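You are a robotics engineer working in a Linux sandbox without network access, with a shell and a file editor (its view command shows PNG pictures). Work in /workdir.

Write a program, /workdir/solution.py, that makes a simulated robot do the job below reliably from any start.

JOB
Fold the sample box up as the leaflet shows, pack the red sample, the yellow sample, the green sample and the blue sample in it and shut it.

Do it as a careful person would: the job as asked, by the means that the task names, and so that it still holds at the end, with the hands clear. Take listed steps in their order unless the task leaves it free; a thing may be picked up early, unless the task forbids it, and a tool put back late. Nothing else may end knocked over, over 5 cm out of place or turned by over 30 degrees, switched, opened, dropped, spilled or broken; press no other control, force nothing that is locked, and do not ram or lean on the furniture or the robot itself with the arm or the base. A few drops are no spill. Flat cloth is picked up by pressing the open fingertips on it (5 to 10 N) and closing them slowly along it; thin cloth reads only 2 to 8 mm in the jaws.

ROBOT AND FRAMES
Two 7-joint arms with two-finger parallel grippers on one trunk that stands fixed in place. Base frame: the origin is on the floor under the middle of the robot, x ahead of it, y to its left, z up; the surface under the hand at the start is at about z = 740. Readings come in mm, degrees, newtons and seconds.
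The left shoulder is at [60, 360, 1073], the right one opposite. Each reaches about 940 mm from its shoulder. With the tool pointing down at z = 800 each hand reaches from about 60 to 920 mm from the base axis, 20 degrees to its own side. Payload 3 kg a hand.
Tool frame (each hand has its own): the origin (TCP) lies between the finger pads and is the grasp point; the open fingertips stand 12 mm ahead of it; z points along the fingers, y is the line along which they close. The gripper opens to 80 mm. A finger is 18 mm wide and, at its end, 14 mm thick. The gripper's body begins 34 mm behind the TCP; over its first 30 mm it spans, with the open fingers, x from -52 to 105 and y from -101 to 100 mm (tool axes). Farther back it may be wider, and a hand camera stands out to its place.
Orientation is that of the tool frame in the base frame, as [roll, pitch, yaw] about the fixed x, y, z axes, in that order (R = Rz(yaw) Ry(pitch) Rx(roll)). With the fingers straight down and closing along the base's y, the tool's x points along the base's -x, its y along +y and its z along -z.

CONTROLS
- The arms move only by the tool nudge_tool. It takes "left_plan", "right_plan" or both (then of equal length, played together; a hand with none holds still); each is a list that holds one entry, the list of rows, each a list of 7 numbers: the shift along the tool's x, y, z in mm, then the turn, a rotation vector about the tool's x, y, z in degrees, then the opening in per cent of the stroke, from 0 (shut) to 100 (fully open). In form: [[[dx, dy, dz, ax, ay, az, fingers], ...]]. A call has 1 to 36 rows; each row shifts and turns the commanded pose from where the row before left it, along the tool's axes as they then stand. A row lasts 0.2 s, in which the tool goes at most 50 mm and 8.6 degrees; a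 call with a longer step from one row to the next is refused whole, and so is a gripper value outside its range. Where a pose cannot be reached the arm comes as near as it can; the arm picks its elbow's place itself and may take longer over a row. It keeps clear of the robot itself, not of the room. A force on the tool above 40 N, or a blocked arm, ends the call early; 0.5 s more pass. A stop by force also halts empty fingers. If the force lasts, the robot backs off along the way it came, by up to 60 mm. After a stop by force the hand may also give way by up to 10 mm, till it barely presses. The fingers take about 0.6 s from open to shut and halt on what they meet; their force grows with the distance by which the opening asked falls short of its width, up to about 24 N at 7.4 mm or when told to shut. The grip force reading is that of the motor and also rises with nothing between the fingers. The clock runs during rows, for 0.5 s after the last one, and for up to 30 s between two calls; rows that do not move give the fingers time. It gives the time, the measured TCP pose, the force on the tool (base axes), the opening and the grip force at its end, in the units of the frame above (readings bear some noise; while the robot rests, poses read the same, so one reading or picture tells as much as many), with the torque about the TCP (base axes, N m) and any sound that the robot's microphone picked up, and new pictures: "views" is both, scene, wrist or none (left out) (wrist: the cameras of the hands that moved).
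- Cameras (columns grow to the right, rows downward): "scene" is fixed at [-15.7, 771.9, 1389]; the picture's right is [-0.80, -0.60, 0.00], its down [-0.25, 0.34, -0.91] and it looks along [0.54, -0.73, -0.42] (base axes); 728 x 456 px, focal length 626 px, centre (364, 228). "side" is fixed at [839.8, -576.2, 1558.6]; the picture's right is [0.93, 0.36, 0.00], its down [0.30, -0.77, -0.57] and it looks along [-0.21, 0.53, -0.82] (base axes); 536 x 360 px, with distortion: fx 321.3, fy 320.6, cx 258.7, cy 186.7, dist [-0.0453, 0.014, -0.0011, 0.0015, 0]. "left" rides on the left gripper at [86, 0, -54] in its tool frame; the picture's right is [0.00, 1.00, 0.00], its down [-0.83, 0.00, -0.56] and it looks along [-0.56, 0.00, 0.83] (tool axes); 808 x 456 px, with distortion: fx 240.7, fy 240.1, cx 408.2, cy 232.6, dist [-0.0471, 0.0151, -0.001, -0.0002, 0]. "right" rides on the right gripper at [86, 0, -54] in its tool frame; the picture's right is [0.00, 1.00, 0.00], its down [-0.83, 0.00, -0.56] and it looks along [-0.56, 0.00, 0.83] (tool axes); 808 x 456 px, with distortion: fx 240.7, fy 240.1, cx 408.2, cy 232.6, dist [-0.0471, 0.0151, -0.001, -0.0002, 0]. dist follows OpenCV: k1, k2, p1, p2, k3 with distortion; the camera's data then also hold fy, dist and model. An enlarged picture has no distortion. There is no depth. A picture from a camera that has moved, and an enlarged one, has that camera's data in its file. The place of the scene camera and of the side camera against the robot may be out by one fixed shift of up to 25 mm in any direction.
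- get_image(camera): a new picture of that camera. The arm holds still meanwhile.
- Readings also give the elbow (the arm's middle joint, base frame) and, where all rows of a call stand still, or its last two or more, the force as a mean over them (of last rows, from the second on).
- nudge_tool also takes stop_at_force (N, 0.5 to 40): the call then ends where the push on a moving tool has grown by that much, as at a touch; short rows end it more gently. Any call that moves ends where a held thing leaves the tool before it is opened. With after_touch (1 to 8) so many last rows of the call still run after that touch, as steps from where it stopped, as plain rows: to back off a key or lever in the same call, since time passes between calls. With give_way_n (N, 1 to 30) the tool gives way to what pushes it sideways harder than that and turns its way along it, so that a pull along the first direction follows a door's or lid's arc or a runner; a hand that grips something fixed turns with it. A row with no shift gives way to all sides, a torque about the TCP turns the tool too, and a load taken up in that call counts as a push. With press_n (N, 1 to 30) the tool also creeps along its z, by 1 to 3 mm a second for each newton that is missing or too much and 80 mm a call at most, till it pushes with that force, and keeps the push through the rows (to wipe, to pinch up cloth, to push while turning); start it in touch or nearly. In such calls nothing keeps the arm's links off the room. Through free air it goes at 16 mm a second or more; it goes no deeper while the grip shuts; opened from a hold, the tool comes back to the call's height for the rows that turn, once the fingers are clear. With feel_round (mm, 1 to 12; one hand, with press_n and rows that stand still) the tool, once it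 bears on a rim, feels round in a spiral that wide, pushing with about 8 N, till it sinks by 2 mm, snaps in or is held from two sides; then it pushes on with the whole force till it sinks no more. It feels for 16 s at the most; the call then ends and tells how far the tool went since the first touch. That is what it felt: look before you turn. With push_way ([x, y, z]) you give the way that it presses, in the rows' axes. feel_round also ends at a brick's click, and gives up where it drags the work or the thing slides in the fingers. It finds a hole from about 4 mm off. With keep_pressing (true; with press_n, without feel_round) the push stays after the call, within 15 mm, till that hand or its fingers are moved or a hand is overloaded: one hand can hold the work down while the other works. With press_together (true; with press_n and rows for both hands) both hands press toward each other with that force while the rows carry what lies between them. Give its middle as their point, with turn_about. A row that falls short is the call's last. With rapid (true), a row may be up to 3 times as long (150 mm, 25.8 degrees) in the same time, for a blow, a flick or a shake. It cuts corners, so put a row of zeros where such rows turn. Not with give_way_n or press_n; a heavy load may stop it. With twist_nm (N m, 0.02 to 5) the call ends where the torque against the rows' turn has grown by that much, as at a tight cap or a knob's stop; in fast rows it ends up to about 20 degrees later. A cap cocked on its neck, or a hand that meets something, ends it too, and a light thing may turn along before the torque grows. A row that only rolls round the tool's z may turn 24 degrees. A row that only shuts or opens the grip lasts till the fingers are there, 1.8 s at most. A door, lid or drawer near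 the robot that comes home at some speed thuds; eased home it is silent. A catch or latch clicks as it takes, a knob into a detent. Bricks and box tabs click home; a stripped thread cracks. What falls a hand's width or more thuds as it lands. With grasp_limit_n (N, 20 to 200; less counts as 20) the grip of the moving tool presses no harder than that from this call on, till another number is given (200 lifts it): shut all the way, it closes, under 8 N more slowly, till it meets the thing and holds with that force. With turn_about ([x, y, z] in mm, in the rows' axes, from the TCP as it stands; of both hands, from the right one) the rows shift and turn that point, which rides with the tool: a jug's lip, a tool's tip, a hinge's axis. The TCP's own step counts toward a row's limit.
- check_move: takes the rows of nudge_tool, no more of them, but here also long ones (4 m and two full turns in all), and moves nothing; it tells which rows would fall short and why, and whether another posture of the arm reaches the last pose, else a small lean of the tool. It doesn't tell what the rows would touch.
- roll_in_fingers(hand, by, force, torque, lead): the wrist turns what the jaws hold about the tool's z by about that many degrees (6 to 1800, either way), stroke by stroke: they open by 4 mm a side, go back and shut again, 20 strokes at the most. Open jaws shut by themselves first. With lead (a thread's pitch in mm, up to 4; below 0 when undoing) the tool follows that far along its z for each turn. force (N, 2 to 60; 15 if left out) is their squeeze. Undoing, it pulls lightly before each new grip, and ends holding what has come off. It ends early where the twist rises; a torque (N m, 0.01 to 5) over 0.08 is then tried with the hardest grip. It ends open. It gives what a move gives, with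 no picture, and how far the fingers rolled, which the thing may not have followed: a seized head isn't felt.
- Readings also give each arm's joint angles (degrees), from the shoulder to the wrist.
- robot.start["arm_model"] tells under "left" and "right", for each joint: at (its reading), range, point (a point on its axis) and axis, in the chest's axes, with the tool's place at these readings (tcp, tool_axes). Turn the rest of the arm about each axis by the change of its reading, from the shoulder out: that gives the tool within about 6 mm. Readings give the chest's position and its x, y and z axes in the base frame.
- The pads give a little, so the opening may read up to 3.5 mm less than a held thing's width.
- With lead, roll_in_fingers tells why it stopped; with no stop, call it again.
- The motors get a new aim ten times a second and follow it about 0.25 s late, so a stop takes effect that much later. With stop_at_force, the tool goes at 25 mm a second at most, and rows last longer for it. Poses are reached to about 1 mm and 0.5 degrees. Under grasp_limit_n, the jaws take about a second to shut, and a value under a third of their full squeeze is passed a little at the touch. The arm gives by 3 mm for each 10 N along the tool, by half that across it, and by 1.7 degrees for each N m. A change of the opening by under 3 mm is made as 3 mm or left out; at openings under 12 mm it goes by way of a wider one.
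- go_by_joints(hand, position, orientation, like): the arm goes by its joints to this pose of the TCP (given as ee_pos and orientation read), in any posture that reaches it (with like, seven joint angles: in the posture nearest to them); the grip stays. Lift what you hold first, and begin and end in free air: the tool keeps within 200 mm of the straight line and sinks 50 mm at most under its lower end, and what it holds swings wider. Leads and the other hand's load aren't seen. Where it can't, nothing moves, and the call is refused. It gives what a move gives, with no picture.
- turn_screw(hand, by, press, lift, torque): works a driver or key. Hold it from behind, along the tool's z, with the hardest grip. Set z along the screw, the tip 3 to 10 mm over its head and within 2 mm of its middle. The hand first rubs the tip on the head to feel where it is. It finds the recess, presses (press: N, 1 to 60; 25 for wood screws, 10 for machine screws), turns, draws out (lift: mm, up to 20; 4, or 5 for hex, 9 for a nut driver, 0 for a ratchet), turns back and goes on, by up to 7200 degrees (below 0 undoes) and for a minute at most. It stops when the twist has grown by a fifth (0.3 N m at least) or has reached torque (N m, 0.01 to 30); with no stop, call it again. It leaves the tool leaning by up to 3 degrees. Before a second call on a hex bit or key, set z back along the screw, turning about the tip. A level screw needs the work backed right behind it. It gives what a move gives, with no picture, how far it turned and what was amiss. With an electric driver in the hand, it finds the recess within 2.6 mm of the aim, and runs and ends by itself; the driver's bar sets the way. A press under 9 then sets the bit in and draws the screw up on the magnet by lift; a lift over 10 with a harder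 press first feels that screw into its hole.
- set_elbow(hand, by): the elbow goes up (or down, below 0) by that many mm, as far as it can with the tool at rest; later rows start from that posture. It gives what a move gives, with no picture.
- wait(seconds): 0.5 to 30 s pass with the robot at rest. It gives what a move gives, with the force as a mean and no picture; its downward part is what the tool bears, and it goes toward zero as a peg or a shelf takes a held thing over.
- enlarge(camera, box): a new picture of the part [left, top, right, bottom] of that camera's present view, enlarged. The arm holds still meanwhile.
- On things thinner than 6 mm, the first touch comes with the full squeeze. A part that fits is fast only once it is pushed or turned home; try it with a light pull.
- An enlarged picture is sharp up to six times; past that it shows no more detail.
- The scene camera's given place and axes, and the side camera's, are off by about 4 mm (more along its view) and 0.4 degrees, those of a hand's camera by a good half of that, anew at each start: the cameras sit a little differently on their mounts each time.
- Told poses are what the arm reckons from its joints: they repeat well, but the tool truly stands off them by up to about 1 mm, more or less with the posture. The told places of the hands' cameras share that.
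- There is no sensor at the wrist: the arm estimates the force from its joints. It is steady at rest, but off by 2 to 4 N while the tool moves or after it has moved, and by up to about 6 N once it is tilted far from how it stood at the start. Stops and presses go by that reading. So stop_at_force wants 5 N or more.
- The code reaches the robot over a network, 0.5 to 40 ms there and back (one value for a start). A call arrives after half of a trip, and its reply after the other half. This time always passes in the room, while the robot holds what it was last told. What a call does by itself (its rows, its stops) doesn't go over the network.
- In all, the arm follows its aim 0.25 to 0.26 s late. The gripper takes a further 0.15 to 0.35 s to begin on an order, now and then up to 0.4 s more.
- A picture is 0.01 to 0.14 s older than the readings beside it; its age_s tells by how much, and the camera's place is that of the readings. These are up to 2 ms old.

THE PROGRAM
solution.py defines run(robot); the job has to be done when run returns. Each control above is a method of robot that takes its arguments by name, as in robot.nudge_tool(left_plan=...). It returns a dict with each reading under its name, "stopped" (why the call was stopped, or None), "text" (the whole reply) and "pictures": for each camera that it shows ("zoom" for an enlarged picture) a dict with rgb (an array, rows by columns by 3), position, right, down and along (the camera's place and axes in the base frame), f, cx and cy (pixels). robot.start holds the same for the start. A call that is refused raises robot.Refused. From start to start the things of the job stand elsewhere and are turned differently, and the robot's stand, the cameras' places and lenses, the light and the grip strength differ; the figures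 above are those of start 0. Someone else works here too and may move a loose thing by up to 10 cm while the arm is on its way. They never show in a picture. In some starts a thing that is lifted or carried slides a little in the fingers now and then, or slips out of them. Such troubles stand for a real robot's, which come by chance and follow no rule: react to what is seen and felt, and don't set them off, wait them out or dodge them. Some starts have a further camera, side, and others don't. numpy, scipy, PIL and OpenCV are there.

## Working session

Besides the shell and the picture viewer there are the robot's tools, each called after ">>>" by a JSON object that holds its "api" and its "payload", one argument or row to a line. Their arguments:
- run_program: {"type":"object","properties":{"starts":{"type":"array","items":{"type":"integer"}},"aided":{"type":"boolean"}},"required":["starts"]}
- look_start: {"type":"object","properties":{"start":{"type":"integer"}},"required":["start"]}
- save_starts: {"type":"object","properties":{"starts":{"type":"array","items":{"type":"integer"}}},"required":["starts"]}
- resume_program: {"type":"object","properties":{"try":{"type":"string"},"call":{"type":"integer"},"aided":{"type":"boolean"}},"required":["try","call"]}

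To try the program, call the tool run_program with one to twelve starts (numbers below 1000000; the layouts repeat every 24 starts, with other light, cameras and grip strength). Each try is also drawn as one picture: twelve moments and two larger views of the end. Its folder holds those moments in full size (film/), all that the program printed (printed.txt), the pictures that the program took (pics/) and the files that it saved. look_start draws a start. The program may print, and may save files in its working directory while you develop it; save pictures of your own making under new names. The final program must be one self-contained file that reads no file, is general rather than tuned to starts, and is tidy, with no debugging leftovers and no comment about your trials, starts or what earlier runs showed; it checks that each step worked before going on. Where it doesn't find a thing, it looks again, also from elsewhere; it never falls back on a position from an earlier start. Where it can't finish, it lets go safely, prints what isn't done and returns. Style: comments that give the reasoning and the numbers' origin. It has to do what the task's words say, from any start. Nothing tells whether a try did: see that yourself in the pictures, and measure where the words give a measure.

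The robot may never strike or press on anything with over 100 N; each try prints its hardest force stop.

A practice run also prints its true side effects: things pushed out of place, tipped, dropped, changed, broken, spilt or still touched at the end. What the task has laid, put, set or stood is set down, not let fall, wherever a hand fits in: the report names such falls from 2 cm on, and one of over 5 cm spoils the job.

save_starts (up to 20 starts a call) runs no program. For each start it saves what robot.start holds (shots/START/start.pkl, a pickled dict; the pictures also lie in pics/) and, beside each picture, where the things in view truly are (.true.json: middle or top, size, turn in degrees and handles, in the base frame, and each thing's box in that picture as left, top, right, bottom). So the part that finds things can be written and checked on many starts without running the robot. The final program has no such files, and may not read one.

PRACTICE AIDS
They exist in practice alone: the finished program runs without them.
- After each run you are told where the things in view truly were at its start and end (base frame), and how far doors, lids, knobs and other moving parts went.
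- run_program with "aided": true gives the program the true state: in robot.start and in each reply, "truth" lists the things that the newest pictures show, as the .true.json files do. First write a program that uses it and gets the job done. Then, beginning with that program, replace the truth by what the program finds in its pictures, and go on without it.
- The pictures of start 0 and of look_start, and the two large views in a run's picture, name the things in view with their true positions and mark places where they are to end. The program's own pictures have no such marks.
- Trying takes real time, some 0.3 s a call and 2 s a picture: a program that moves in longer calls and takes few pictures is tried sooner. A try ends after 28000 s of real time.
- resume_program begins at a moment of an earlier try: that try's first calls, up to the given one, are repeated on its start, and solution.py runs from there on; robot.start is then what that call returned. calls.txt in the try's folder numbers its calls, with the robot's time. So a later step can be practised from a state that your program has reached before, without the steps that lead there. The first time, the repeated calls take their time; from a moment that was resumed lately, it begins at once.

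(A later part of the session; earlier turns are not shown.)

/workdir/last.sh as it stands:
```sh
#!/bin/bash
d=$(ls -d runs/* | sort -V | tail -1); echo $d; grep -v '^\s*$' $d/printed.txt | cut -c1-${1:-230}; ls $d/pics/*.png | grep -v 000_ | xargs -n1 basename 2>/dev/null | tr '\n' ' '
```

```bash
cd /workdir; cat > lib1.py <<'E'
import numpy as np, cv2, json
from scipy.spatial.transform import Rotation as Rot
np.set_printoptions(precision=1,suppress=True,linewidth=200)
def A(*x): return np.array(x,float)
def unit(v): v=np.asarray(v,float); return v/np.linalg.norm(v)
def rot(axis,deg): return Rot.from_rotvec(unit(axis)*np.radians(deg)).as_matrix()
def cs(d): return np.cos(np.radians(d)),np.sin(np.radians(d))
def frame(z,x=None,y=None):
    z=unit(z)
    if x is not None:
        x=unit(np.asarray(x,float)-z*np.dot(x,z)); y=np.cross(z,x)
    else:
        y=unit(np.asarray(y,float)-z*np.dot(y,z)); x=np.cross(y,z)
    return np.stack([x,y,z],1)
X,Y,Z=np.eye(3)
DOWN=np.diag([-1.,1,-1])
def pose(r,h):
    return np.array(r[h+'_ee_pos'],float), Rot.from_euler('xyz',r[h+'_orientation'],degrees=True).as_matrix()
def ori(yaw,lean=0,toward=X):
    R=rot(Z,yaw)@DOWN
    return rot(np.cross(Z,toward),lean)@R if lean else R
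YAW_MID={'left':-88,'right':68}
def split(h,R):
    b=-R[:,2]; ax=np.cross(Z,b); n=np.linalg.norm(ax)
    sw=ax/n*np.arctan2(n,b[2]) if n>1e-9 else np.zeros(3)
    T=Rot.from_rotvec(-sw).as_matrix()@R@DOWN
    y=np.degrees(np.arctan2(T[1,0],T[0,0]))
    return sw,(y-YAW_MID[h]+180)%360-180+YAW_MID[h]
def between(h,a,b,f):
    (s0,y0),(s1,y1)=split(h,a[1]),split(h,b[1])
    return a[0]+(b[0]-a[0])*f, Rot.from_rotvec(s0+(s1-s0)*f).as_matrix()@rot(Z,y0+(y1-y0)*f)@DOWN
def nrows(h,a,b,step,turn):
    (s0,y0),(s1,y1)=split(h,a[1]),split(h,b[1])
    return int(max(1,np.ceil(np.linalg.norm(b[0]-a[0])/step),np.ceil((np.degrees(np.linalg.norm(s1-s0))+abs(y1-y0))/turn)))
def row(a,b,g): return [float(x) for x in (*(a[1].T@(b[0]-a[0])),*Rot.from_matrix(a[1].T@b[1]).as_rotvec(degrees=True),g)]
# panel: parent, point on hinge (u,v), outward
PAN={'NS':(None,(-91.5,0),(-1,0)),'FS':(None,(91.5,0),(1,0)),
 'NFE':('NS',(0,68.5),(0,1)),'FFE':('FS',(0,68.5),(0,1)),'NBE':('NS',(0,-68.5),(0,-1)),'FBE':('FS',(0,-68.5),(0,-1)),
 'FW':(None,(0,71.5),(0,1)),'WT':('FW',(0,117),(0,1)),'IW':('WT',(0,123),(0,1)),
 'BW':(None,(0,-71.5),(0,-1)),'LID':('BW',(0,-117.2),(0,-1)),'FL':('LID',(0,-249.7),(0,-1)),
 'NW':('LID',(-87.5,0),(-1,0)),'FWG':('LID',(87.5,0),(1,0))}
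def panel(n,ang):
    if n is None: return np.eye(3),A(0,0,1.5)
    par,H,o=PAN[n]; Rp,tp=panel(par,ang); H=A(*H,0); R=rot(np.cross(A(*o,0),Z),ang.get(n,0))
    return Rp@R,tp+Rp@(H-R@H)
SH={'right side':'NS','left side':'FS','right front ear':'NFE','left front ear':'FFE','right back ear':'NBE','left back ear':'FBE','front wall':'FW','wall top':'WT','inner wall':'IW','back wall':'BW','lid':'LID','lid flap':'FL','right lid wing':'NW','left lid wing':'FWG'}
class Rig:
    def __init__(s,robot):
        s.robot=robot; s.r=robot.start; s.cmd={h:pose(s.r,h) for h in ('left','right')}
        s.g={h:float(np.clip(s.r[h+'_width'],0,80)) for h in ('left','right')}; s.T={}; s.n=0; s.note(s.r); s.box()
    def note(s,r):
        s.n+=1
        if 'left_ee_pos' in r: s.r=r
        for t in r.get('truth') or []: s.T[t['name'].replace('sample box ','')]=dict(t,t=s.r['t'])
        if 'heard' in r.get('text','') or 'click' in r.get('text',''): print('  SOUND',[l for l in r['text'].split('\n') if 'heard' in l or 'click' in l])
        return r
    def go(s,step=40,turn=8,n=1,hold=0,**kw):
        """left/right = waypoint or list of (p,R[,opening mm]) in the box frame"""
        W={h:kw.pop(h) for h in ('left','right') if h in kw}
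        W={h:(w if isinstance(w,list) else [w]) for h,w in W.items()}
        m=max(len(w) for w in W.values()); rows={h:[] for h in W}; cur={h:s.cmd[h] for h in W}
        for i in range(m):
            tg={}; g0=dict(s.g)
            for h,w in W.items():
                q=w[min(i,len(w)-1)]
                if len(q)>2: s.g[h]=float(q[2])
                tg[h]=(cur[h][0] if q[0] is None else s.P(*q[0]),cur[h][1] if q[1] is None else s.B@q[1])
            k=max([n]+[nrows(h,cur[h],tg[h],step,turn) for h in W])
            for h in W:
                ps=[between(h,cur[h],tg[h],j/k) for j in range(k+1)]
                rows[h]+=[row(a,b,s.g[h]/.8) for a,b in zip(ps,ps[1:])]; cur[h]=tg[h]
        for h in W: rows[h]+=[[0.]*6+[s.g[h]/.8]]*hold
        N=len(rows[h]); views=kw.pop('views',None)
        for a in range(0,N,36):
            k2=dict(kw)
            if views and a+36>=N: k2['views']=views
            r=s.note(s.robot.nudge_tool(**{h+'_plan':[rows[h][a:a+36]] for h in W},**k2))
            if r['stopped']: break
        for h in W:
            p,R=pose(r,h)
            if r['stopped'] or 'press_n' in kw or 'give_way_n' in kw: s.cmd[h]=(p,R)
            else:
                s.cmd[h]=cur[h]
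                e=np.linalg.norm(p-cur[h][0]); ea=np.degrees(np.linalg.norm(Rot.from_matrix(R.T@cur[h][1]).as_rotvec()))
                if e>13 or ea>4: print('  !! off',h,round(e,1),round(ea,1),r['text'].split('\n')[-1][:250]); s.cmd[h]=(p,R)
        if r['stopped'] and 'stop_at_force' not in kw: print('  !! stopped',r['stopped'])
        return r
    def F(s,h): return s.B.T@A(*s.r[h+'_ft_force'])
    def p(s,h): return s.B.T@(pose(s.r,h)[0]-s.C)
    def c(s,h): return s.B.T@(s.cmd[h][0]-s.C), s.B.T@s.cmd[h][1]
    def up(s,h,z=110,w=None,**k):
        p,R=s.c(h); s.go(**{h:((p[0],p[1],max(z,p[2])),R)+(() if w is None else (w,))},**k)
    def hop(s,h,p,R,w,z=110,**k):
        q,Q=s.c(h); z=max(z,p[2])
        s.go(**{h:[((q[0],q[1],max(z,q[2])),Q),((p[0],p[1],z),R,w),(p,R,w)]},**k)
    def press(s,h,N,**k):
        s.go(**{h:(None,None)},hold=4,press_n=N,keep_pressing=True,**k)
    def wait(s,t): s.note(s.robot.wait(seconds=t))
    def angs(s): return {v:s.T[k]['now'] for k,v in SH.items() if k in s.T}
    def ang(s):
        b=s.T['sample box']
        return ' '.join(f"{v}{s.T[k]['now']:.0f}" for k,v in SH.items() if k in s.T and s.T[k]['t']==s.r['t'] and abs(s.T[k]['now'])>0.5)+f" |{b['centre'][0]:.0f},{b['centre'][1]:.0f},{b['centre'][2]-741:.0f} y{b['yaw']:.0f} t{b['tilt']}"
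    def show(s,tag,*hs):
        f=lambda v:','.join(f'{x:.0f}' for x in v)
        print(f'#{s.n-1}',tag,*[f"{h[0]}({f(s.p(h))}) F({f(s.F(h))}) w{s.r[h+'_width']:.0f}" for h in hs],s.ang() if s.T else '')
    def box(s):
        b=s.T['sample box']; s.B=rot(Z,b['yaw']-180); s.C=A(b['centre'][0],b['centre'][1],740)
    def P(s,u,v,z): return s.C+s.B@A(u,v,z)
    def pic(s,c): return s.note(s.robot.get_image(camera=c))
    def zoom(s,c,box): return s.note(s.robot.enlarge(camera=c,box=box))
    def snap(s,c='side',half=230,at=(0,0,20)):
        k=s.robot.start['pictures'].get(c) if s.robot.start.get('pictures') else None
        K={'side':([839.8,-576.2,1558.6],[.93,.36,0],[.3,-.77,-.57],[-.21,.53,-.82],321,259,187),'scene':([-15.7,771.9,1389],[-.8,-.6,0],[-.25,.34,-.91],[.54,-.73,-.42],626,364,228)}[c]
        d=s.P(*at)-K[0]; z=d@K[3]; x=K[5]+K[4]*(d@K[1])/z; y=K[6]+K[4]*(d@K[2])/z; w=half*K[4]/z
        s.zoom(c,[int(x-w),int(y-.65*w),int(x+w),int(y+.65*w)])
E
cat > mk.sh <<'E'
#!/bin/bash
cat lib1.py steps.py - wrap.txt > solution.py; python3 -m py_compile solution.py
E
chmod +x mk.sh; : > steps.py
./mk.sh <<'E'
def run(robot):
    g=Rig(robot)
    g.hop('right',(0,0,17),ori(0),80)
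    g.press('right',10); g.show('press','right')
    p,R=g.c('right')
    g.go(right=(p+A(-30,0,0),R),step=8,press_n=10,keep_pressing=True); g.show('slide','right')
    p,R=g.c('right')
    g.go(right=(p,ori(10)),turn=2,press_n=10,keep_pressing=True); g.show('twist','right')
    p,R=g.c('right')
    g.go(right=(p+A(-30,0,0),ori(20)),step=5,turn=2,press_n=10,keep_pressing=True); g.show('slide+twist','right')
    print(g.r['right_moment'])
    g.up('right',60); g.show('up','right')
    g.box()
    g.hop('right',(0,-100,17),ori(0),80,z=60)
    g.press('right',10); g.show('press','right')
    p,R=g.c('right')
    g.go(right=(p,ori(-10)),turn=2,press_n=10,keep_pressing=True); g.show('twist','right')
    g.up('right',60); g.show('up','right')
    print(g.r['text'])
E
```

```text
(no output)
```

>>> {"api": "run_program", "payload": {
  "starts": [0],
  "aided": true
}}

```text
start 0: the program ran to its end; ended at 16 s after 10 calls; force stops 1, the hardest at 48 N; side effects: none; picture: runs/018_start0/film.png
truly, at the start (base frame, mm): sample box middle [660.0, -165.0, 741.0], turned 176.0 degrees; red sample middle [561.0, 61.0, 755.0], turned 115.0 degrees; sample box inside top [660.0, -167.0, 743.0], turned 176.0 degrees; yellow sample middle [805.0, 85.0, 755.0], turned 39.0 degrees; green sample middle [733.0, 71.0, 755.0], turned -105.0 degrees; blue sample middle [659.0, 139.0, 755.0], turned -146.0 degrees; sample box back wall middle [653.0, -260.0, 741.0], turned to -0.0 degrees (shut 90.0, open 0.0); sample box right back ear middle [540.0, -251.0, 741.0], turned to 0.0 degrees (shut 90.0, open 0.0); sample box lid middle [647.0, -348.0, 741.0], turned to 0.0 degrees (shut 90.0, open 0.0); sample box right lid wing middle [543.0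, -344.0, 741.0], turned to 0.0 degrees (shut 90.0, open 0.0); sample box right side middle [546.0, -158.0, 741.0], turned to 0.0 degrees (shut 90.0, open 0.0); sample box left back ear middle [767.0, -267.0, 741.0], turned to 0.0 degrees (shut 90.0, open 0.0); sample box lid flap middle [641.0, -433.0, 741.0], turned to 0.0 degrees (shut 90.0, open 0.0); sample box left lid wing middle [751.0, -358.0, 741.0], turned to 0.0 degrees (shut 90.0, open 0.0); sample box left side middle [774.0, -173.0, 741.0], turned to 0.0 degrees (shut 90.0, open 0.0); sample box front wall middle [667.0, -71.0, 741.0], turned to -0.0 degrees (shut 90.0, open 0.0)
truly, at the end (base frame, mm): sample box middle [620.0, -161.0, 742.0], turned -180.0 degrees; red sample middle [561.0, 61.0, 755.0], turned 115.0 degrees; sample box inside top [620.0, -163.0, 743.0], turned -180.0 degrees; yellow sample middle [805.0, 85.0, 755.0], turned 39.0 degrees; green sample middle [733.0, 71.0, 755.0], turned -105.0 degrees; blue sample middle [659.0, 139.0, 755.0], turned -146.0 degrees; sample box back wall middle [620.0, -255.0, 742.0], turned to -0.0 degrees (shut 90.0, open 0.0); sample box lid middle [620.0, -344.0, 741.0], turned to 0.0 degrees (shut 90.0, open 0.0); sample box right back ear middle [506.0, -255.0, 742.0], turned to 0.0 degrees (shut 90.0, open 0.0); sample box left back ear middle [734.0, -255.0, 742.0], turned to 0.0 degrees (shut 90.0, open 0.0); sample box right lid wing middle [516.0, -347.0, 742.0], turned to 0.1 degrees (shut 90.0, open 0.0); sample box left lid wing middle [724.0, -347.0, 742.0], turned to 0.1 degrees (shut 90.0, open 0.0); sample box right side middle [506.0, -161.0, 742.0], turned to 0.0 degrees (shut 90.0, open 0.0); sample box left side middle [734.0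, -161.0, 742.0], turned to 0.0 degrees (shut 90.0, open 0.0); sample box lid flap middle [620.0, -429.0, 742.0], turned to 0.0 degrees (shut 90.0, open 0.0); sample box front wall middle [620.0, -67.0, 742.0], turned to 0.0 degrees (shut 90.0, open 0.0)
truly, parts that move: sample box back wall turns from 90 (shut) to 0 (open) degrees: -0 at the start, -0 to -0 on the way, -0 at the end; sample box right back ear turns from 90 (shut) to 0 (open) degrees: 0 at the start, 0 to 0 on the way, 0 at the end; sample box lid turns from 90 (shut) to 0 (open) degrees: 0 at the start, 0 to 0 on the way, 0 at the end; sample box right lid wing turns from 90 (shut) to 0 (open) degrees: 0 at the start, 0 to 0.1 on the way, 0.1 at the end; sample box right side turns from 90 (shut) to 0 (open) degrees: 0 at the start, 0 to 0 on the way, 0 at the end; sample box left back ear turns from 90 (shut) to 0 (open) degrees: 0 at the start, 0 to 0 on the way, 0 at the end; sample box lid flap turns from 90 (shut) to 0 (open) degrees: 0 at the start, 0 to 0 on the way, 0 at the end; sample box left lid wing turns from 90 (shut) to 0 (open) degrees: 0 at the start, 0 to 0.1 on the way, 0.1 at the end
```

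```bash
cd /workdir; ./last.sh
```

```text
runs/018_start0
#2 press r(0,0,15) F(-2,-2,10) w80  |660,-165,0 y176 t0
#3 slide r(-28,0,15) F(4,-0,8) w80  |638,-163,0 y177 t0
#4 twist r(-29,0,15) F(-0,-3,11) w80  |638,-163,0 y178 t0
#5 slide+twist r(-57,0,15) F(4,0,10) w80  |617,-161,0 y-178 t0
[-0.16, -0.01, -0.18]
#6 up r(-60,-1,54) F(-1,-1,-2) w80  |616,-161,1 y-178 t0
  !! stopped stopped in row 6 (right hand): the force on the tool passed its limit at 48 N (the readings are from after the stop); the commanded pose is now the measured one
#8 press r(-2,-101,15) F(-5,-3,9) w80  |617,-161,0 y-178 t0
#9 twist r(-1,-101,15) F(-1,-2,9) w80  |620,-161,0 y-180 t0
#10 up r(-3,-102,54) F(1,-2,-2) w80  |620,-161,1 y-180 t0
t: 16.0
left_ee_pos: [575.1, 200.3, 1063.8]
left_orientation: [180.0, 0.0, -180.0]
left_ft_force: [-1.2, 1.3, -0.4]
left_moment: [-0.15, -0.01, 0.07]
left_width: 80.0
left_gripper_force: 0.0
left_joint angles: [12.6, -1.0, 4.6, 120.8, 0.1, 60.2, 17.2]
left_elbow: [134.0, 337.0, 1390.1]
right_ee_pos: [616.8, -262.6, 794.0]
right_orientation: [179.8, -0.1, 172.2]
right_ft_force: [0.6, -2.1, -2.3]
right_moment: [0.21, -0.1, -0.08]
right_width: 80.0
right_gripper_force: 0.0
right_joint angles: [6.2, 30.0, 3.5, 123.0, -3.3, 27.1, 19.9]
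right_elbow: [288.0, -330.1, 1305.0]
right joints allow a turn about the tool's z of: [140.0, -270.0]
chest position: [0.1, 0.1, 1073.1]
chest axes: [[1.0, 0.0, -0.0001], [0.0, 1.0, 0.0], [0.0001, 0.0, 1.0]]
stops so far: 1, the hardest at 48 N
```

```bash
cd /workdir; python3 - <<'E'
s=open('lib1.py').read()
s=s.replace("""        s.go(**{h:[((q[0],q[1],max(z,q[2])),Q),((p[0],p[1],z),R,w),(p,R,w)]},**k)""",
"""        s.go(**{h:[((q[0],q[1],max(z,q[2])),Q),((p[0],p[1],z),R,w),((p[0],p[1],min(z,p[2]+slow)),R,w)]},**k)
        s.go(**{h:(p,R,w)},step=5)""").replace("def hop(s,h,p,R,w,z=110,**k)","def hop(s,h,p,R,w,z=110,slow=15,**k)")
open('lib1.py','w').write(s)
E
cat > steps.py <<'E'
def slide(g,dx,dy=0):
    g.hop('right',(0,0,17),ori(0),80)
    g.press('right',12)
    p,R=g.c('right')
    g.go(right=(p+g.B.T@A(dx,dy,0),R),step=8,press_n=12,keep_pressing=True); g.show('slide','right')
    g.up('right',60); g.box()
def side(g,s,v=-45):
    RR=ori(90,8,-Y)
    g.hop('right',(s*165,v,30),RR,0,z=90)
    g.hop('left',(-s*20,45,18.5),ori(-90,20,Y),80)
    g.press('left',24); g.show('hold','left'); g.box()
    f=lambda du,z:((s*(91.5+du+13.2),v,z+12.8),RR)
    g.go(right=[f(52,0),f(37,0)],step=5); g.show('edge','right')
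    g.go(right=[f(37*cs(a)[0],37*cs(a)[1]) for a in range(6,61,6)],step=5); g.show('a60','right')
    g.go(right=[f(10,34),f(0,34)],step=5); g.show('90','right')
    g.go(right=[f(-10,34),f(-18,32),f(-24,29)],step=5); g.show('over','right')
    g.wait(8); g.show('held','right')
    g.go(right=[f(-10,36),f(10,42),f(20,70)],step=8); g.show('off','right')
    g.up('left',90)
E
./mk.sh <<'E'
def run(robot):
    g=Rig(robot)
    slide(g,-68)
    side(g,1); side(g,-1)
    g.go(left=((-50,200,200),ori(-60)),right=((0,-200,200),ori(60)))
    g.show('end'); g.snap()
E
```

```text
(no output)
```

>>> {"api": "run_program", "payload": {
  "starts": [0],
  "aided": true
}}

```text
start 0: the program ran to its end; ended at 70 s after 31 calls; force stops 2, the hardest at 40 N; side effects: none; picture: runs/019_start0/film.png
truly, at the start (base frame, mm): sample box middle [660.0, -165.0, 741.0], turned 176.0 degrees; red sample middle [561.0, 61.0, 755.0], turned 115.0 degrees; sample box inside top [660.0, -167.0, 743.0], turned 176.0 degrees; yellow sample middle [805.0, 85.0, 755.0], turned 39.0 degrees; green sample middle [733.0, 71.0, 755.0], turned -105.0 degrees; blue sample middle [659.0, 139.0, 755.0], turned -146.0 degrees; sample box back wall middle [653.0, -260.0, 741.0], turned to -0.0 degrees (shut 90.0, open 0.0); sample box right back ear middle [540.0, -251.0, 741.0], turned to 0.0 degrees (shut 90.0, open 0.0); sample box lid middle [647.0, -348.0, 741.0], turned to 0.0 degrees (shut 90.0, open 0.0); sample box right lid wing middle [543.0, -344.0, 741.0], turned to 0.0 degrees (shut 90.0, open 0.0); sample box right side middle [546.0, -158.0, 741.0], turned to 0.0 degrees (shut 90.0, open 0.0); sample box left back ear middle [767.0, -267.0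, 741.0], turned to 0.0 degrees (shut 90.0, open 0.0); sample box lid flap middle [641.0, -433.0, 741.0], turned to 0.0 degrees (shut 90.0, open 0.0); sample box left lid wing middle [751.0, -358.0, 741.0], turned to 0.0 degrees (shut 90.0, open 0.0); sample box left side middle [774.0, -173.0, 741.0], turned to 0.0 degrees (shut 90.0, open 0.0); sample box front wall middle [667.0, -71.0, 741.0], turned to -0.0 degrees (shut 90.0, open 0.0)
truly, at the end (base frame, mm): sample box middle [609.0, -169.0, 742.0], turned 177.0 degrees; red sample middle [561.0, 61.0, 755.0], turned 115.0 degrees; sample box inside top [609.0, -171.0, 743.0], turned 177.0 degrees; yellow sample middle [805.0, 85.0, 755.0], turned 39.0 degrees; green sample middle [733.0, 71.0, 755.0], turned -105.0 degrees; blue sample middle [659.0, 139.0, 755.0], turned -146.0 degrees; sample box lid middle [598.0, -352.0, 742.0], turned to -0.0 degrees (shut 90.0, open 0.0); sample box inner wall middle [618.0, -24.0, 742.0], turned to -0.0 degrees (shut 90.0, open 0.0); sample box lid flap middle [593.0, -436.0, 741.0], turned to 0.0 degrees (shut 90.0, open 0.0); sample box right lid wing middle [494.0, -349.0, 742.0], turned to 0.0 degrees (shut 90.0, open 0.0); sample box wall top middle [617.0, -49.0, 742.0], turned to -0.0 degrees (shut 90.0, open 0.0); sample box right front ear middle [504.0, -66.0, 753.0], turned to 0.8 degrees (shut 90.0, open 0.0); sample box back wall middle [604.0, -263.0, 742.0], turned to 0.0 degrees (shut 90.0, open 0.0); sample box front wall middle [615.0, -75.0, 742.0], turned to 0.3 degrees (shut 90.0, open 0.0); sample box right back ear middle [493.0, -256.0, 752.0], turned to -0.0 degrees (shut 90.0, open 0.0); sample box left lid wing middle [702.0, -361.0,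 742.0], turned to 0.0 degrees (shut 90.0, open 0.0)
truly, parts that move: sample box back wall turns from 90 (shut) to 0 (open) degrees: -0 at the start, -0 to 0.1 on the way, 0 at the end; sample box right back ear turns from 90 (shut) to 0 (open) degrees: 0 at the start, 0 to 0 on the way, -0 at the end; sample box lid turns from 90 (shut) to 0 (open) degrees: 0 at the start, 0 to 0 on the way, -0 at the end; sample box right lid wing turns from 90 (shut) to 0 (open) degrees: 0 at the start, 0 to 0 on the way, 0 at the end; sample box right side turns from 90 (shut) to 0 (open) degrees: 0 at the start, -0.2 to 50.6 on the way, 28.4 at the end; sample box left back ear turns from 90 (shut) to 0 (open) degrees: 0 at the start, 0 to 0 on the way, 0 at the end; sample box lid flap turns from 90 (shut) to 0 (open) degrees: 0 at the start, 0 to 0 on the way, 0 at the end; sample box left lid wing turns from 90 (shut) to 0 (open) degrees: 0 at the start, 0 to 0 on the way, 0 at the end
```

```bash
cd /workdir; ./last.sh
```

```text
runs/019_start0
#4 slide r(-64,-4,15) F(6,-2,12) w80  |603,-163,0 y177 t0
#10 hold l(-17,41,17) F(-5,8,22) w80  |604,-167,0 y177 t0
#11 edge r(147,-47,13) F(21,1,8) w0  |602,-167,0 y177 t0
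  !! stopped stopped in row 7 (left hand): the force on the tool passed its limit at 40 N (the readings are from after the stop); the commanded pose is now the measured one
#12 a60 r(138,-52,26) F(1,-1,-1) w0 FS1 |594,-165,1 y174 t0
#13 90 r(105,-46,48) F(1,-1,-2) w0 FS1 |594,-165,1 y174 t0
#14 over r(82,-45,42) F(0,-1,-1) w0 FS1 |594,-165,1 y174 t0
#15 held r(82,-45,42) F(0,-1,-1) w0 FS1 |594,-165,1 y174 t0
#16 off r(125,-45,83) F(-0,-1,-1) w0 FS1 |594,-165,0 y174 t0
#22 hold l(20,39,17) F(-6,9,22) w80 FS1 |596,-169,0 y174 t0
#23 edge r(-145,-46,14) F(-9,-5,1) w0 FS1 NFE1 |600,-169,0 y174 t0
#24 a60 r(-126,-47,47) F(-11,-7,5) w0 NS51 FS1 NFE1 |601,-170,0 y174 t0
  !! stopped stopped in row 3 (left hand): the force on the tool passed its limit at 40 N (the readings are from after the stop); the commanded pose is now the measured one
#25 90 r(-123,-46,48) F(1,-3,-2) w0 NS28 FS1 NFE1 |609,-169,0 y177 t0
#26 over r(-81,-46,41) F(-0,-1,-1) w0 NS28 FS1 NFE1 |609,-169,0 y177 t0
#27 held r(-81,-46,41) F(-0,-1,-1) w0 NS28 FS1 NFE1 |609,-169,0 y177 t0
#28 off r(-125,-46,83) F(1,-2,-1) w0 NS28 FS1 NFE1 |609,-169,0 y177 t0
#30 end NFE1 |609,-169,1 y177 t0
040_zoom.png 
```

```bash
cd /workdir; python3 - <<'E'
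s=open('lib1.py').read()
s=s.replace("""    def press(s,h,N,**k):
        s.go(**{h:(None,None)},hold=4,press_n=N,keep_pressing=True,**k)""",
"""    def way(s,h,d): return [float(x) for x in s.c(h)[1].T@unit(d)]
    def press(s,h,N,**k):
        s.go(**{h:(None,None)},hold=4,press_n=N,keep_pressing=True,push_way=s.way(h,-Z),**k)
    def rel(s,h,d,R=None,w=None,**k):
        return s.go(**{h:(s.c(h)[0]+A(*d),R)+(() if w is None else (w,))},**k)""")
open('lib1.py','w').write(s)
E
cat > steps.py <<'E'
def slide(g,dx,dy=0):
    g.hop('right',(0,0,17),ori(0),80)
    g.press('right',12)
    p,R=g.c('right')
    g.go(right=(p+g.B.T@A(dx,dy,0),R),step=8,press_n=12,keep_pressing=True); g.show('slide','right')
    g.up('right',60); g.box()
def side(g,s,v=-45):
    RR=ori(90,8,-Y)
    g.hop('right',(s*165,v,30),RR,0,z=90)
    g.hop('left',(-s*20,45,18.5),ori(-90,20,Y),80)
    g.press('left',22); g.show('hold','left'); g.box()
    f=lambda du,z:((s*(91.5+du+13.2),v,z+12.8),RR)
    g.go(right=[f(52,0),f(46,0)],step=5); g.show('edge','right')
    k=dict(press_n=10,push_way=g.way('right',-s*X))
    g.go(right=(None,None),hold=3,**k); g.show('push','right','left')
    for i in range(4):
        g.rel('right',(0,0,8),step=2,**k); g.show('rise','right')
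    for i in range(3):
        if s*g.p('right')[0]<110: break
        g.go(right=(None,None),hold=1,**k); g.show('on','right')
    g.go(right=[f(0,34),f(-10,34),f(-18,32),f(-24,29)],step=5); g.show('over','right')
    g.wait(8); g.show('held','right')
    g.go(right=[f(-10,36),f(10,42),f(20,70)],step=8); g.show('off','right')
    g.up('left',90)
E
./mk.sh <<'E'
def run(robot):
    g=Rig(robot)
    slide(g,-68)
    side(g,1); side(g,-1)
    g.go(left=((-50,200,200),ori(-60)),right=((0,-200,200),ori(60)))
    g.show('end'); g.snap()
E
```

```text
(no output)
```

>>> {"api": "run_program", "payload": {
  "starts": [0],
  "aided": true
}}

```text
start 0: the program ran to its end; ended at 82 s after 43 calls; force stops 0; side effects: none; picture: runs/020_start0/film.png
truly, at the start (base frame, mm): sample box middle [660.0, -165.0, 741.0], turned 176.0 degrees; red sample middle [561.0, 61.0, 755.0], turned 115.0 degrees; sample box inside top [660.0, -167.0, 743.0], turned 176.0 degrees; yellow sample middle [805.0, 85.0, 755.0], turned 39.0 degrees; green sample middle [733.0, 71.0, 755.0], turned -105.0 degrees; blue sample middle [659.0, 139.0, 755.0], turned -146.0 degrees; sample box back wall middle [653.0, -260.0, 741.0], turned to -0.0 degrees (shut 90.0, open 0.0); sample box right back ear middle [540.0, -251.0, 741.0], turned to 0.0 degrees (shut 90.0, open 0.0); sample box lid middle [647.0, -348.0, 741.0], turned to 0.0 degrees (shut 90.0, open 0.0); sample box right lid wing middle [543.0, -344.0, 741.0], turned to 0.0 degrees (shut 90.0, open 0.0); sample box right side middle [546.0, -158.0, 741.0], turned to 0.0 degrees (shut 90.0, open 0.0); sample box left back ear middle [767.0, -267.0, 741.0], turned to 0.0 degrees (shut 90.0, open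 0.0); sample box lid flap middle [641.0, -433.0, 741.0], turned to 0.0 degrees (shut 90.0, open 0.0); sample box left lid wing middle [751.0, -358.0, 741.0], turned to 0.0 degrees (shut 90.0, open 0.0); sample box left side middle [774.0, -173.0, 741.0], turned to 0.0 degrees (shut 90.0, open 0.0); sample box front wall middle [667.0, -71.0, 741.0], turned to -0.0 degrees (shut 90.0, open 0.0)
truly, at the end (base frame, mm): sample box middle [607.0, -165.0, 742.0], turned 177.0 degrees; red sample middle [561.0, 61.0, 755.0], turned 115.0 degrees; sample box inside top [607.0, -166.0, 743.0], turned 177.0 degrees; yellow sample middle [805.0, 85.0, 755.0], turned 39.0 degrees; green sample middle [733.0, 71.0, 755.0], turned -105.0 degrees; blue sample middle [659.0, 139.0, 755.0], turned -146.0 degrees; sample box lid middle [598.0, -348.0, 742.0], turned to 0.0 degrees (shut 90.0, open 0.0); sample box lid flap middle [595.0, -432.0, 741.0], turned to 0.0 degrees (shut 90.0, open 0.0); sample box inner wall middle [613.0, -19.0, 742.0], turned to -0.0 degrees (shut 90.0, open 0.0); sample box wall top middle [612.0, -45.0, 742.0], turned to -0.0 degrees (shut 90.0, open 0.0); sample box right lid wing middle [494.0, -346.0, 742.0], turned to 0.0 degrees (shut 90.0, open 0.0); sample box back wall middle [602.0, -259.0, 742.0], turned to -0.0 degrees (shut 90.0, open 0.0); sample box left lid wing middle [702.0, -355.0, 742.0], turned to 0.0 degrees (shut 90.0, open 0.0); sample box right front ear middle [498.0, -63.0, 747.0], turned to 0.3 degrees (shut 90.0, open 0.0); sample box front wall middle [611.0, -71.0, 742.0], turned to 0.0 degrees (shut 90.0, open 0.0); sample box right back ear middle [489.0, -253.0, 747.0], turned to 0.0 degrees (shut 90.0, open 0.0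)
truly, parts that move: sample box back wall turns from 90 (shut) to 0 (open) degrees: -0 at the start, -0 to -0 on the way, -0 at the end; sample box right back ear turns from 90 (shut) to 0 (open) degrees: 0 at the start, 0 to 0 on the way, 0 at the end; sample box lid turns from 90 (shut) to 0 (open) degrees: 0 at the start, 0 to 0 on the way, 0 at the end; sample box right lid wing turns from 90 (shut) to 0 (open) degrees: 0 at the start, 0 to 0 on the way, 0 at the end; sample box right side turns from 90 (shut) to 0 (open) degrees: 0 at the start, -0.1 to 38.8 on the way, 14.3 at the end; sample box left back ear turns from 90 (shut) to 0 (open) degrees: 0 at the start, 0 to 0 on the way, 0 at the end; sample box lid flap turns from 90 (shut) to 0 (open) degrees: 0 at the start, 0 to 0 on the way, 0 at the end; sample box left lid wing turns from 90 (shut) to 0 (open) degrees: 0 at the start, 0 to 0 on the way, 0 at the end
```

```bash
cd /workdir; ./last.sh
```

```text
runs/020_start0
#4 slide r(-64,-4,15) F(6,-2,12) w80  |603,-163,0 y177 t0
#10 hold l(-19,44,17) F(-7,5,21) w80  |603,-164,0 y177 t0
#11 edge r(153,-46,13) F(11,-0,11) w0  |603,-164,0 y177 t0
#12 push r(153,-46,13) F(11,0,11) w0 l(-20,45,17) F(-6,5,21) w80  |603,-164,0 y177 t0
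#13 rise r(149,-47,13) F(8,-2,-1) w0  |603,-164,0 y177 t0
#14 rise r(148,-47,21) F(8,-3,-2) w0 FS9 |602,-164,0 y177 t0
#15 rise r(145,-48,28) F(7,-3,-3) w0 FS19 |602,-165,0 y177 t0
#16 rise r(143,-47,35) F(6,-3,-3) w0 FS28 |602,-165,0 y177 t0
#17 on r(142,-47,36) F(8,-2,-2) w0 FS29 |602,-165,0 y177 t0
#18 on r(141,-47,37) F(8,-2,-1) w0 FS30 |602,-165,0 y177 t0
#19 on r(140,-47,38) F(9,-2,-0) w0 FS31 |602,-165,0 y177 t0
#20 over r(77,-44,40) F(-1,-1,-1) w0 FS11 |602,-165,0 y177 t0
#21 held r(77,-44,40) F(-1,-1,-1) w0 FS11 |602,-165,0 y177 t0
#22 off r(121,-43,81) F(-1,-3,-2) w0 FS11 |602,-165,0 y177 t0
#28 hold l(20,45,17) F(-8,4,21) w80 FS11 |603,-165,0 y177 t0
#29 edge r(-155,-44,13) F(-0,-1,-1) w0 FS11 |603,-165,0 y177 t0
#30 push r(-147,-45,13) F(-7,-4,3) w0 l(22,46,17) F(-2,2,21) w80 FS11 |606,-165,0 y177 t0
#31 rise r(-144,-44,19) F(-6,-4,-2) w0 NS8 FS11 |607,-165,0 y177 t0
#32 rise r(-142,-45,27) F(-6,-5,-3) w0 NS18 FS11 |607,-165,1 y177 t0
#33 rise r(-139,-44,36) F(-5,-5,-1) w0 NS29 FS11 |607,-165,0 y177 t0
#34 rise r(-134,-44,44) F(-4,-4,-1) w0 NS39 FS11 |607,-165,0 y177 t0
#35 on r(-129,-43,45) F(1,-1,-0) w0 NS14 FS11 |608,-165,0 y177 t0
#36 on r(-122,-43,45) F(1,-2,-0) w0 NS14 FS11 |608,-165,0 y177 t0
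#37 on r(-114,-43,44) F(1,-2,0) w0 NS14 FS11 |607,-165,0 y177 t0
#38 over r(-81,-45,42) F(0,1,-1) w0 NS14 FS11 |607,-165,0 y177 t0
#39 held r(-81,-45,42) F(1,0,-1) w0 NS14 FS11 |607,-165,0 y177 t0
#40 off r(-124,-45,83) F(-1,-0,-4) w0 NS14 FS11 |607,-165,0 y177 t0
  !! off left 15.0 0.6 chest axes: [[1.0, 0.0, -0.0002], [0.0, 1.0, 0.0], [0.0002, 0.0, 1.0]]
#42 end  |607,-165,1 y177 t0
055_zoom.png 
```

```bash
cd /workdir
cat > steps.py <<'E'
def slide(g,dx,dy=0):
    g.hop('right',(0,0,17),ori(0),80)
    g.press('right',12)
    p,R=g.c('right')
    g.go(right=(p+g.B.T@A(dx,dy,0),R),step=8,press_n=12,keep_pressing=True); g.show('slide','right')
    g.up('right',60); g.box()
def side(g,s,v=-45):
    RR=ori(90,8,-Y)
    g.hop('right',(s*160,v,30),RR,0,z=90)
    g.hop('left',(-s*20,45,18.5),ori(-90,20,Y),80)
    g.press('left',22); g.show('hold','left'); g.box()
    f=lambda du,z:((s*(91.5+du+13.2),v,z+13.4),RR)
    g.go(right=f(49,0),step=5); g.show('edge','right')
    k=dict(press_n=12,push_way=g.way('right',-s*X),keep_pressing=True)
    g.go(right=(None,None),hold=6,**k); g.show('push','right','left')
    p=g.c('right')[0]
    g.go(right=[(p+44.6*A(s*(cs(a)[0]-1),0,cs(a)[1]),None) for a in range(3,64,3)],hold=10,**k); g.show('arc','right','left')
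    g.go(right=[f(35,55),f(56,40),f(56,4)],step=10); g.show('off','right')
    g.go(right=[f(38,4),f(30,14),f(20,24),f(10,30),f(0,34)],step=5); g.show('90','right')
    g.go(right=[f(-10,34),f(-18,32),f(-24,29)],step=5); g.show('over','right')
    g.wait(8); g.show('held','right')
    g.go(right=[f(-10,36),f(10,42),f(20,70)],step=8); g.show('off','right')
    g.up('left',90)
E
./mk.sh <<'E'
def run(robot):
    g=Rig(robot)
    slide(g,-68)
    side(g,1); side(g,-1)
    g.go(left=((-50,200,200),ori(-60)),right=((0,-200,200),ori(60)))
    g.show('end'); g.snap()
E
```

```text
(no output)
```

>>> {"api": "run_program", "payload": {
  "starts": [0],
  "aided": true
}}

```text
start 0: the program ran to its end; ended at 90 s after 35 calls; force stops 0; side effects: none; picture: runs/021_start0/film.png
truly, at the start (base frame, mm): sample box middle [660.0, -165.0, 741.0], turned 176.0 degrees; red sample middle [561.0, 61.0, 755.0], turned 115.0 degrees; sample box inside top [660.0, -167.0, 743.0], turned 176.0 degrees; yellow sample middle [805.0, 85.0, 755.0], turned 39.0 degrees; green sample middle [733.0, 71.0, 755.0], turned -105.0 degrees; blue sample middle [659.0, 139.0, 755.0], turned -146.0 degrees; sample box back wall middle [653.0, -260.0, 741.0], turned to -0.0 degrees (shut 90.0, open 0.0); sample box right back ear middle [540.0, -251.0, 741.0], turned to 0.0 degrees (shut 90.0, open 0.0); sample box lid middle [647.0, -348.0, 741.0], turned to 0.0 degrees (shut 90.0, open 0.0); sample box right lid wing middle [543.0, -344.0, 741.0], turned to 0.0 degrees (shut 90.0, open 0.0); sample box right side middle [546.0, -158.0, 741.0], turned to 0.0 degrees (shut 90.0, open 0.0); sample box left back ear middle [767.0, -267.0, 741.0], turned to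 0.0 degrees (shut 90.0, open 0.0); sample box lid flap middle [641.0, -433.0, 741.0], turned to 0.0 degrees (shut 90.0, open 0.0); sample box left lid wing middle [751.0, -358.0, 741.0], turned to 0.0 degrees (shut 90.0, open 0.0); sample box left side middle [774.0, -173.0, 741.0], turned to 0.0 degrees (shut 90.0, open 0.0); sample box front wall middle [667.0, -71.0, 741.0], turned to -0.0 degrees (shut 90.0, open 0.0)
truly, at the end (base frame, mm): sample box middle [606.0, -167.0, 742.0], turned 177.0 degrees; red sample middle [561.0, 61.0, 755.0], turned 115.0 degrees; sample box inside top [606.0, -169.0, 743.0], turned 177.0 degrees; yellow sample middle [805.0, 85.0, 755.0], turned 39.0 degrees; green sample middle [733.0, 71.0, 755.0], turned -105.0 degrees; blue sample middle [659.0, 139.0, 755.0], turned -146.0 degrees; sample box lid middle [597.0, -350.0, 741.0], turned to 0.0 degrees (shut 90.0, open 0.0); sample box lid flap middle [593.0, -435.0, 741.0], turned to 0.0 degrees (shut 90.0, open 0.0); sample box right front ear middle [513.0, -66.0, 763.0], turned to 0.7 degrees (shut 90.0, open 0.0); sample box inner wall middle [613.0, -22.0, 742.0], turned to -0.0 degrees (shut 90.0, open 0.0); sample box wall top middle [612.0, -47.0, 742.0], turned to -0.0 degrees (shut 90.0, open 0.0); sample box right lid wing middle [493.0, -348.0, 742.0], turned to 0.0 degrees (shut 90.0, open 0.0); sample box back wall middle [601.0, -261.0, 742.0], turned to -0.0 degrees (shut 90.0, open 0.0); sample box right back ear middle [504.0, -256.0, 763.0], turned to 0.0 degrees (shut 90.0, open 0.0); sample box left lid wing middle [701.0, -358.0, 742.0], turned to 0.0 degrees (shut 90.0, open 0.0); sample box left back ear middle [697.0, -265.0, 764.0], turned to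 -0.9 degrees (shut 90.0, open 0.0)
truly, parts that move: sample box back wall turns from 90 (shut) to 0 (open) degrees: -0 at the start, -0 to -0 on the way, -0 at the end; sample box right back ear turns from 90 (shut) to 0 (open) degrees: 0 at the start, 0 to 0.1 on the way, 0 at the end; sample box lid turns from 90 (shut) to 0 (open) degrees: 0 at the start, 0 to 0 on the way, 0 at the end; sample box right lid wing turns from 90 (shut) to 0 (open) degrees: 0 at the start, 0 to 0 on the way, 0 at the end; sample box right side turns from 90 (shut) to 0 (open) degrees: 0 at the start, -0.1 to 126.5 on the way, 74.2 at the end; sample box left back ear turns from 90 (shut) to 0 (open) degrees: 0 at the start, -4.8 to 0 on the way, -0.9 at the end; sample box lid flap turns from 90 (shut) to 0 (open) degrees: 0 at the start, 0 to 0 on the way, 0 at the end; sample box left lid wing turns from 90 (shut) to 0 (open) degrees: 0 at the start, 0 to 0 on the way, 0 at the end
```

```bash
cd /workdir; ./last.sh
```

```text
runs/021_start0
#4 slide r(-64,-5,15) F(6,-3,11) w80  |601,-165,0 y177 t0
#10 hold l(-19,44,17) F(-8,4,23) w80  |602,-165,0 y177 t0
#11 edge r(152,-46,13) F(0,-1,10) w0  |602,-165,0 y177 t0
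#12 push r(149,-46,13) F(11,-2,8) w0 l(-20,44,17) F(-8,4,22) w80  |602,-165,0 y177 t0
#13 arc r(123,-48,51) F(7,-5,6) w0 l(-20,43,17) F(-8,4,22) w80 FS62 |600,-166,0 y176 t0
#14 off r(155,-43,13) F(-2,-2,3) w0 FS30 |601,-166,0 y177 t0
#15 90 r(100,-43,41) F(6,-2,-5) w0 FS99 |600,-166,1 y176 t0
#16 over r(78,-43,39) F(10,-2,-2) w0 FS135 FFE-2 FBE-2 |600,-167,0 y176 t0
#17 held r(78,-43,38) F(8,-2,-1) w0 FS137 FFE-5 FBE-5 |600,-167,0 y176 t0
#18 off r(120,-42,78) F(0,-1,-2) w0 FS81 FFE-1 FBE-1 |600,-167,0 y176 t0
#24 hold l(21,45,17) F(-6,3,23) w80 FS81 FFE-1 |602,-167,0 y176 t0
#25 edge r(-159,-44,12) F(-2,-1,-0) w0 FS81 FFE-1 |602,-167,0 y176 t0
#26 push r(-146,-45,11) F(-9,-2,3) w0 l(22,48,17) F(-1,2,20) w80 FS81 NFE1 FFE-1 |604,-167,1 y177 t0
#27 arc r(-104,-44,51) F(-3,-2,3) w0 l(23,48,17) F(2,2,22) w80 NS85 FS81 NFE1 FFE-1 |606,-167,0 y177 t0
#28 off r(-160,-46,17) F(-0,-1,-1) w0 NS41 FS81 NFE1 FFE-1 |606,-167,0 y177 t0
#29 90 r(-104,-45,46) F(-3,1,-5) w0 NS86 FS81 NFE1 FFE-1 |606,-167,0 y177 t0
#30 over r(-80,-44,42) F(-6,-1,-3) w0 NS126 FS81 NFE1 FFE-1 |606,-167,0 y177 t0
#31 held r(-80,-44,42) F(-5,-1,-3) w0 NS126 FS81 NFE1 FFE-1 |606,-167,0 y177 t0
#32 off r(-124,-45,82) F(1,-2,-2) w0 NS74 FS81 NFE1 FFE-1 FBE-1 |606,-167,0 y177 t0
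  !! off left 15.2 0.5 chest axes: [[1.0, 0.0, -0.0002], [0.0, 1.0, 0.0], [0.0002, 0.0, 1.0]]
#34 end NFE1 FBE-1 |606,-167,1 y177 t0
047_zoom.png 
```

```bash
cd /workdir; python3 - <<'E'
s=open('lib1.py').read()
s=s.replace("""        s.go(**{h:(p,R,w)},step=5)""","""        s.sync(h); s.go(**{h:(p,R,w)},step=5)
    def sync(s,*hs):
        for h in hs: s.cmd[h]=pose(s.r,h)""")
s=s.replace("if e>13 or ea>4:","if e>20 or ea>4:")
open('lib1.py','w').write(s)
s=open('steps.py').read()
s=s.replace("""    g.go(right=[f(35,55),f(56,40),f(56,4)],step=10); g.show('off','right')
    g.go(right=[f(38,4),""","""    g.go(right=[f(35,55),f(58,40),f(58,15)],step=10); g.show('off','right'); g.sync('right')
    g.go(right=[f(56,4),f(38,4),""").replace("f(-24,29)]","f(-25,27)]")
s+='''
def ear(g,su,sv,top=148,h='right',flip=0,hold=8):
    H=A(su*91.5,sv*68.5,39); d=39 if sv>0 else 37; t=su*sv
    def f(a): return (H+rot(Z,t*a)@A(0,sv*d,0),ori(-t*90+t*a+flip))
    g.box(); g.hop(h,*f(0),44,z=85,slow=25); g.show('at',h)
    g.go(**{h:(None,None,0)}); g.show('pinch',h)
    g.go(**{h:[f(a) for a in np.linspace(0,top,21)[1:]]},press_n=8,keep_pressing=True); g.show('turned',h)
    g.wait(hold)
    g.sync(h); g.go(**{h:f(100)},turn=8); g.show('back',h)
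    g.go(**{h:(None,None,24)}); g.up(h,85); g.show('off',h)
'''
open('steps.py','w').write(s)
E
./mk.sh <<'E'
def run(robot):
    g=Rig(robot)
    for su,sv in ((-1,1),(1,1),(-1,-1),(1,-1)): ear(g,su,sv)
    g.go(right=((0,-200,200),ori(60)))
    g.show('end'); g.snap()
E
```

```text
(no output)
```

>>> {"api": "resume_program", "payload": {
  "try": "runs/021_start0",
  "call": 34,
  "aided": true
}}

```text
start 0: the program ran to its end; ended at 219 s after 38 calls; force stops 2, the hardest at 45 N; side effects: sample box on the floor; picture: runs/022_start0/film.png
truly, at the start (base frame, mm): sample box middle [660.0, -165.0, 741.0], turned 176.0 degrees; red sample middle [561.0, 61.0, 755.0], turned 115.0 degrees; sample box inside top [660.0, -167.0, 743.0], turned 176.0 degrees; yellow sample middle [805.0, 85.0, 755.0], turned 39.0 degrees; green sample middle [733.0, 71.0, 755.0], turned -105.0 degrees; blue sample middle [659.0, 139.0, 755.0], turned -146.0 degrees; sample box back wall middle [653.0, -260.0, 741.0], turned to -0.0 degrees (shut 90.0, open 0.0); sample box right back ear middle [540.0, -251.0, 741.0], turned to 0.0 degrees (shut 90.0, open 0.0); sample box lid middle [647.0, -348.0, 741.0], turned to 0.0 degrees (shut 90.0, open 0.0); sample box right lid wing middle [543.0, -344.0, 741.0], turned to 0.0 degrees (shut 90.0, open 0.0); sample box right side middle [546.0, -158.0, 741.0], turned to 0.0 degrees (shut 90.0, open 0.0); sample box left back ear middle [767.0, -267.0, 741.0], turned to 0.0 degrees (shut 90.0, open 0.0); sample box lid flap middle [641.0, -433.0, 741.0], turned to 0.0 degrees (shut 90.0, open 0.0); sample box left lid wing middle [751.0, -358.0, 741.0], turned to 0.0 degrees (shut 90.0, open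 0.0); sample box left side middle [774.0, -173.0, 741.0], turned to 0.0 degrees (shut 90.0, open 0.0); sample box front wall middle [667.0, -71.0, 741.0], turned to -0.0 degrees (shut 90.0, open 0.0)
truly, at the end (base frame, mm): sample box middle [610.0, -319.0, 2.0], turned 77.0 degrees; red sample middle [561.0, 61.0, 755.0], turned 115.0 degrees; sample box inside top [609.0, -319.0, 3.0], turned 77.0 degrees; yellow sample middle [805.0, 85.0, 755.0], turned 39.0 degrees; green sample middle [733.0, 71.0, 755.0], turned -105.0 degrees; blue sample middle [659.0, 139.0, 755.0], turned -146.0 degrees; piston needle middle [397.0, 210.0, 772.0], turned 90.0 degrees; piston needle middle [397.0, 260.0, 772.0], turned 90.0 degrees; valve spring middle [349.0, 210.0, 760.0], turned 90.0 degrees; needle stand middle [373.0, 260.0, 757.0], turned -90.0 degrees; piston needle middle [397.0, 310.0, 772.0], turned 90.0 degrees; valve spring middle [349.0, 260.0, 760.0], turned 90.0 degrees; blue bonnet middle [413.0, 390.0, 770.0], turned 90.0 degrees; leaflet middle [737.0, 410.0, 873.0], turned -90.0 degrees
truly, parts that move: sample box back wall turns from 90 (shut) to 0 (open) degrees: -0 at the start, -0 to -0 on the way, -0 at the end; sample box right back ear turns from 90 (shut) to 0 (open) degrees: 0 at the start, 0 to 0.1 on the way, 0 at the end; sample box lid turns from 90 (shut) to 0 (open) degrees: 0 at the start, 0 to 0 on the way, 0 at the end; sample box right lid wing turns from 90 (shut) to 0 (open) degrees: 0 at the start, 0 to 0 on the way, 0 at the end; sample box right side turns from 90 (shut) to 0 (open) degrees: 0 at the start, -0.1 to 126.5 on the way, 70.5 at the end; sample box left back ear turns from 90 (shut) to 0 (open) degrees: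 0 at the start, -4.8 to 0 on the way, -0.9 at the end; sample box lid flap turns from 90 (shut) to 0 (open) degrees: 0 at the start, 0 to 0 on the way, 0 at the end; sample box left lid wing turns from 90 (shut) to 0 (open) degrees: 0 at the start, 0 to 0 on the way, 0 at the end
```

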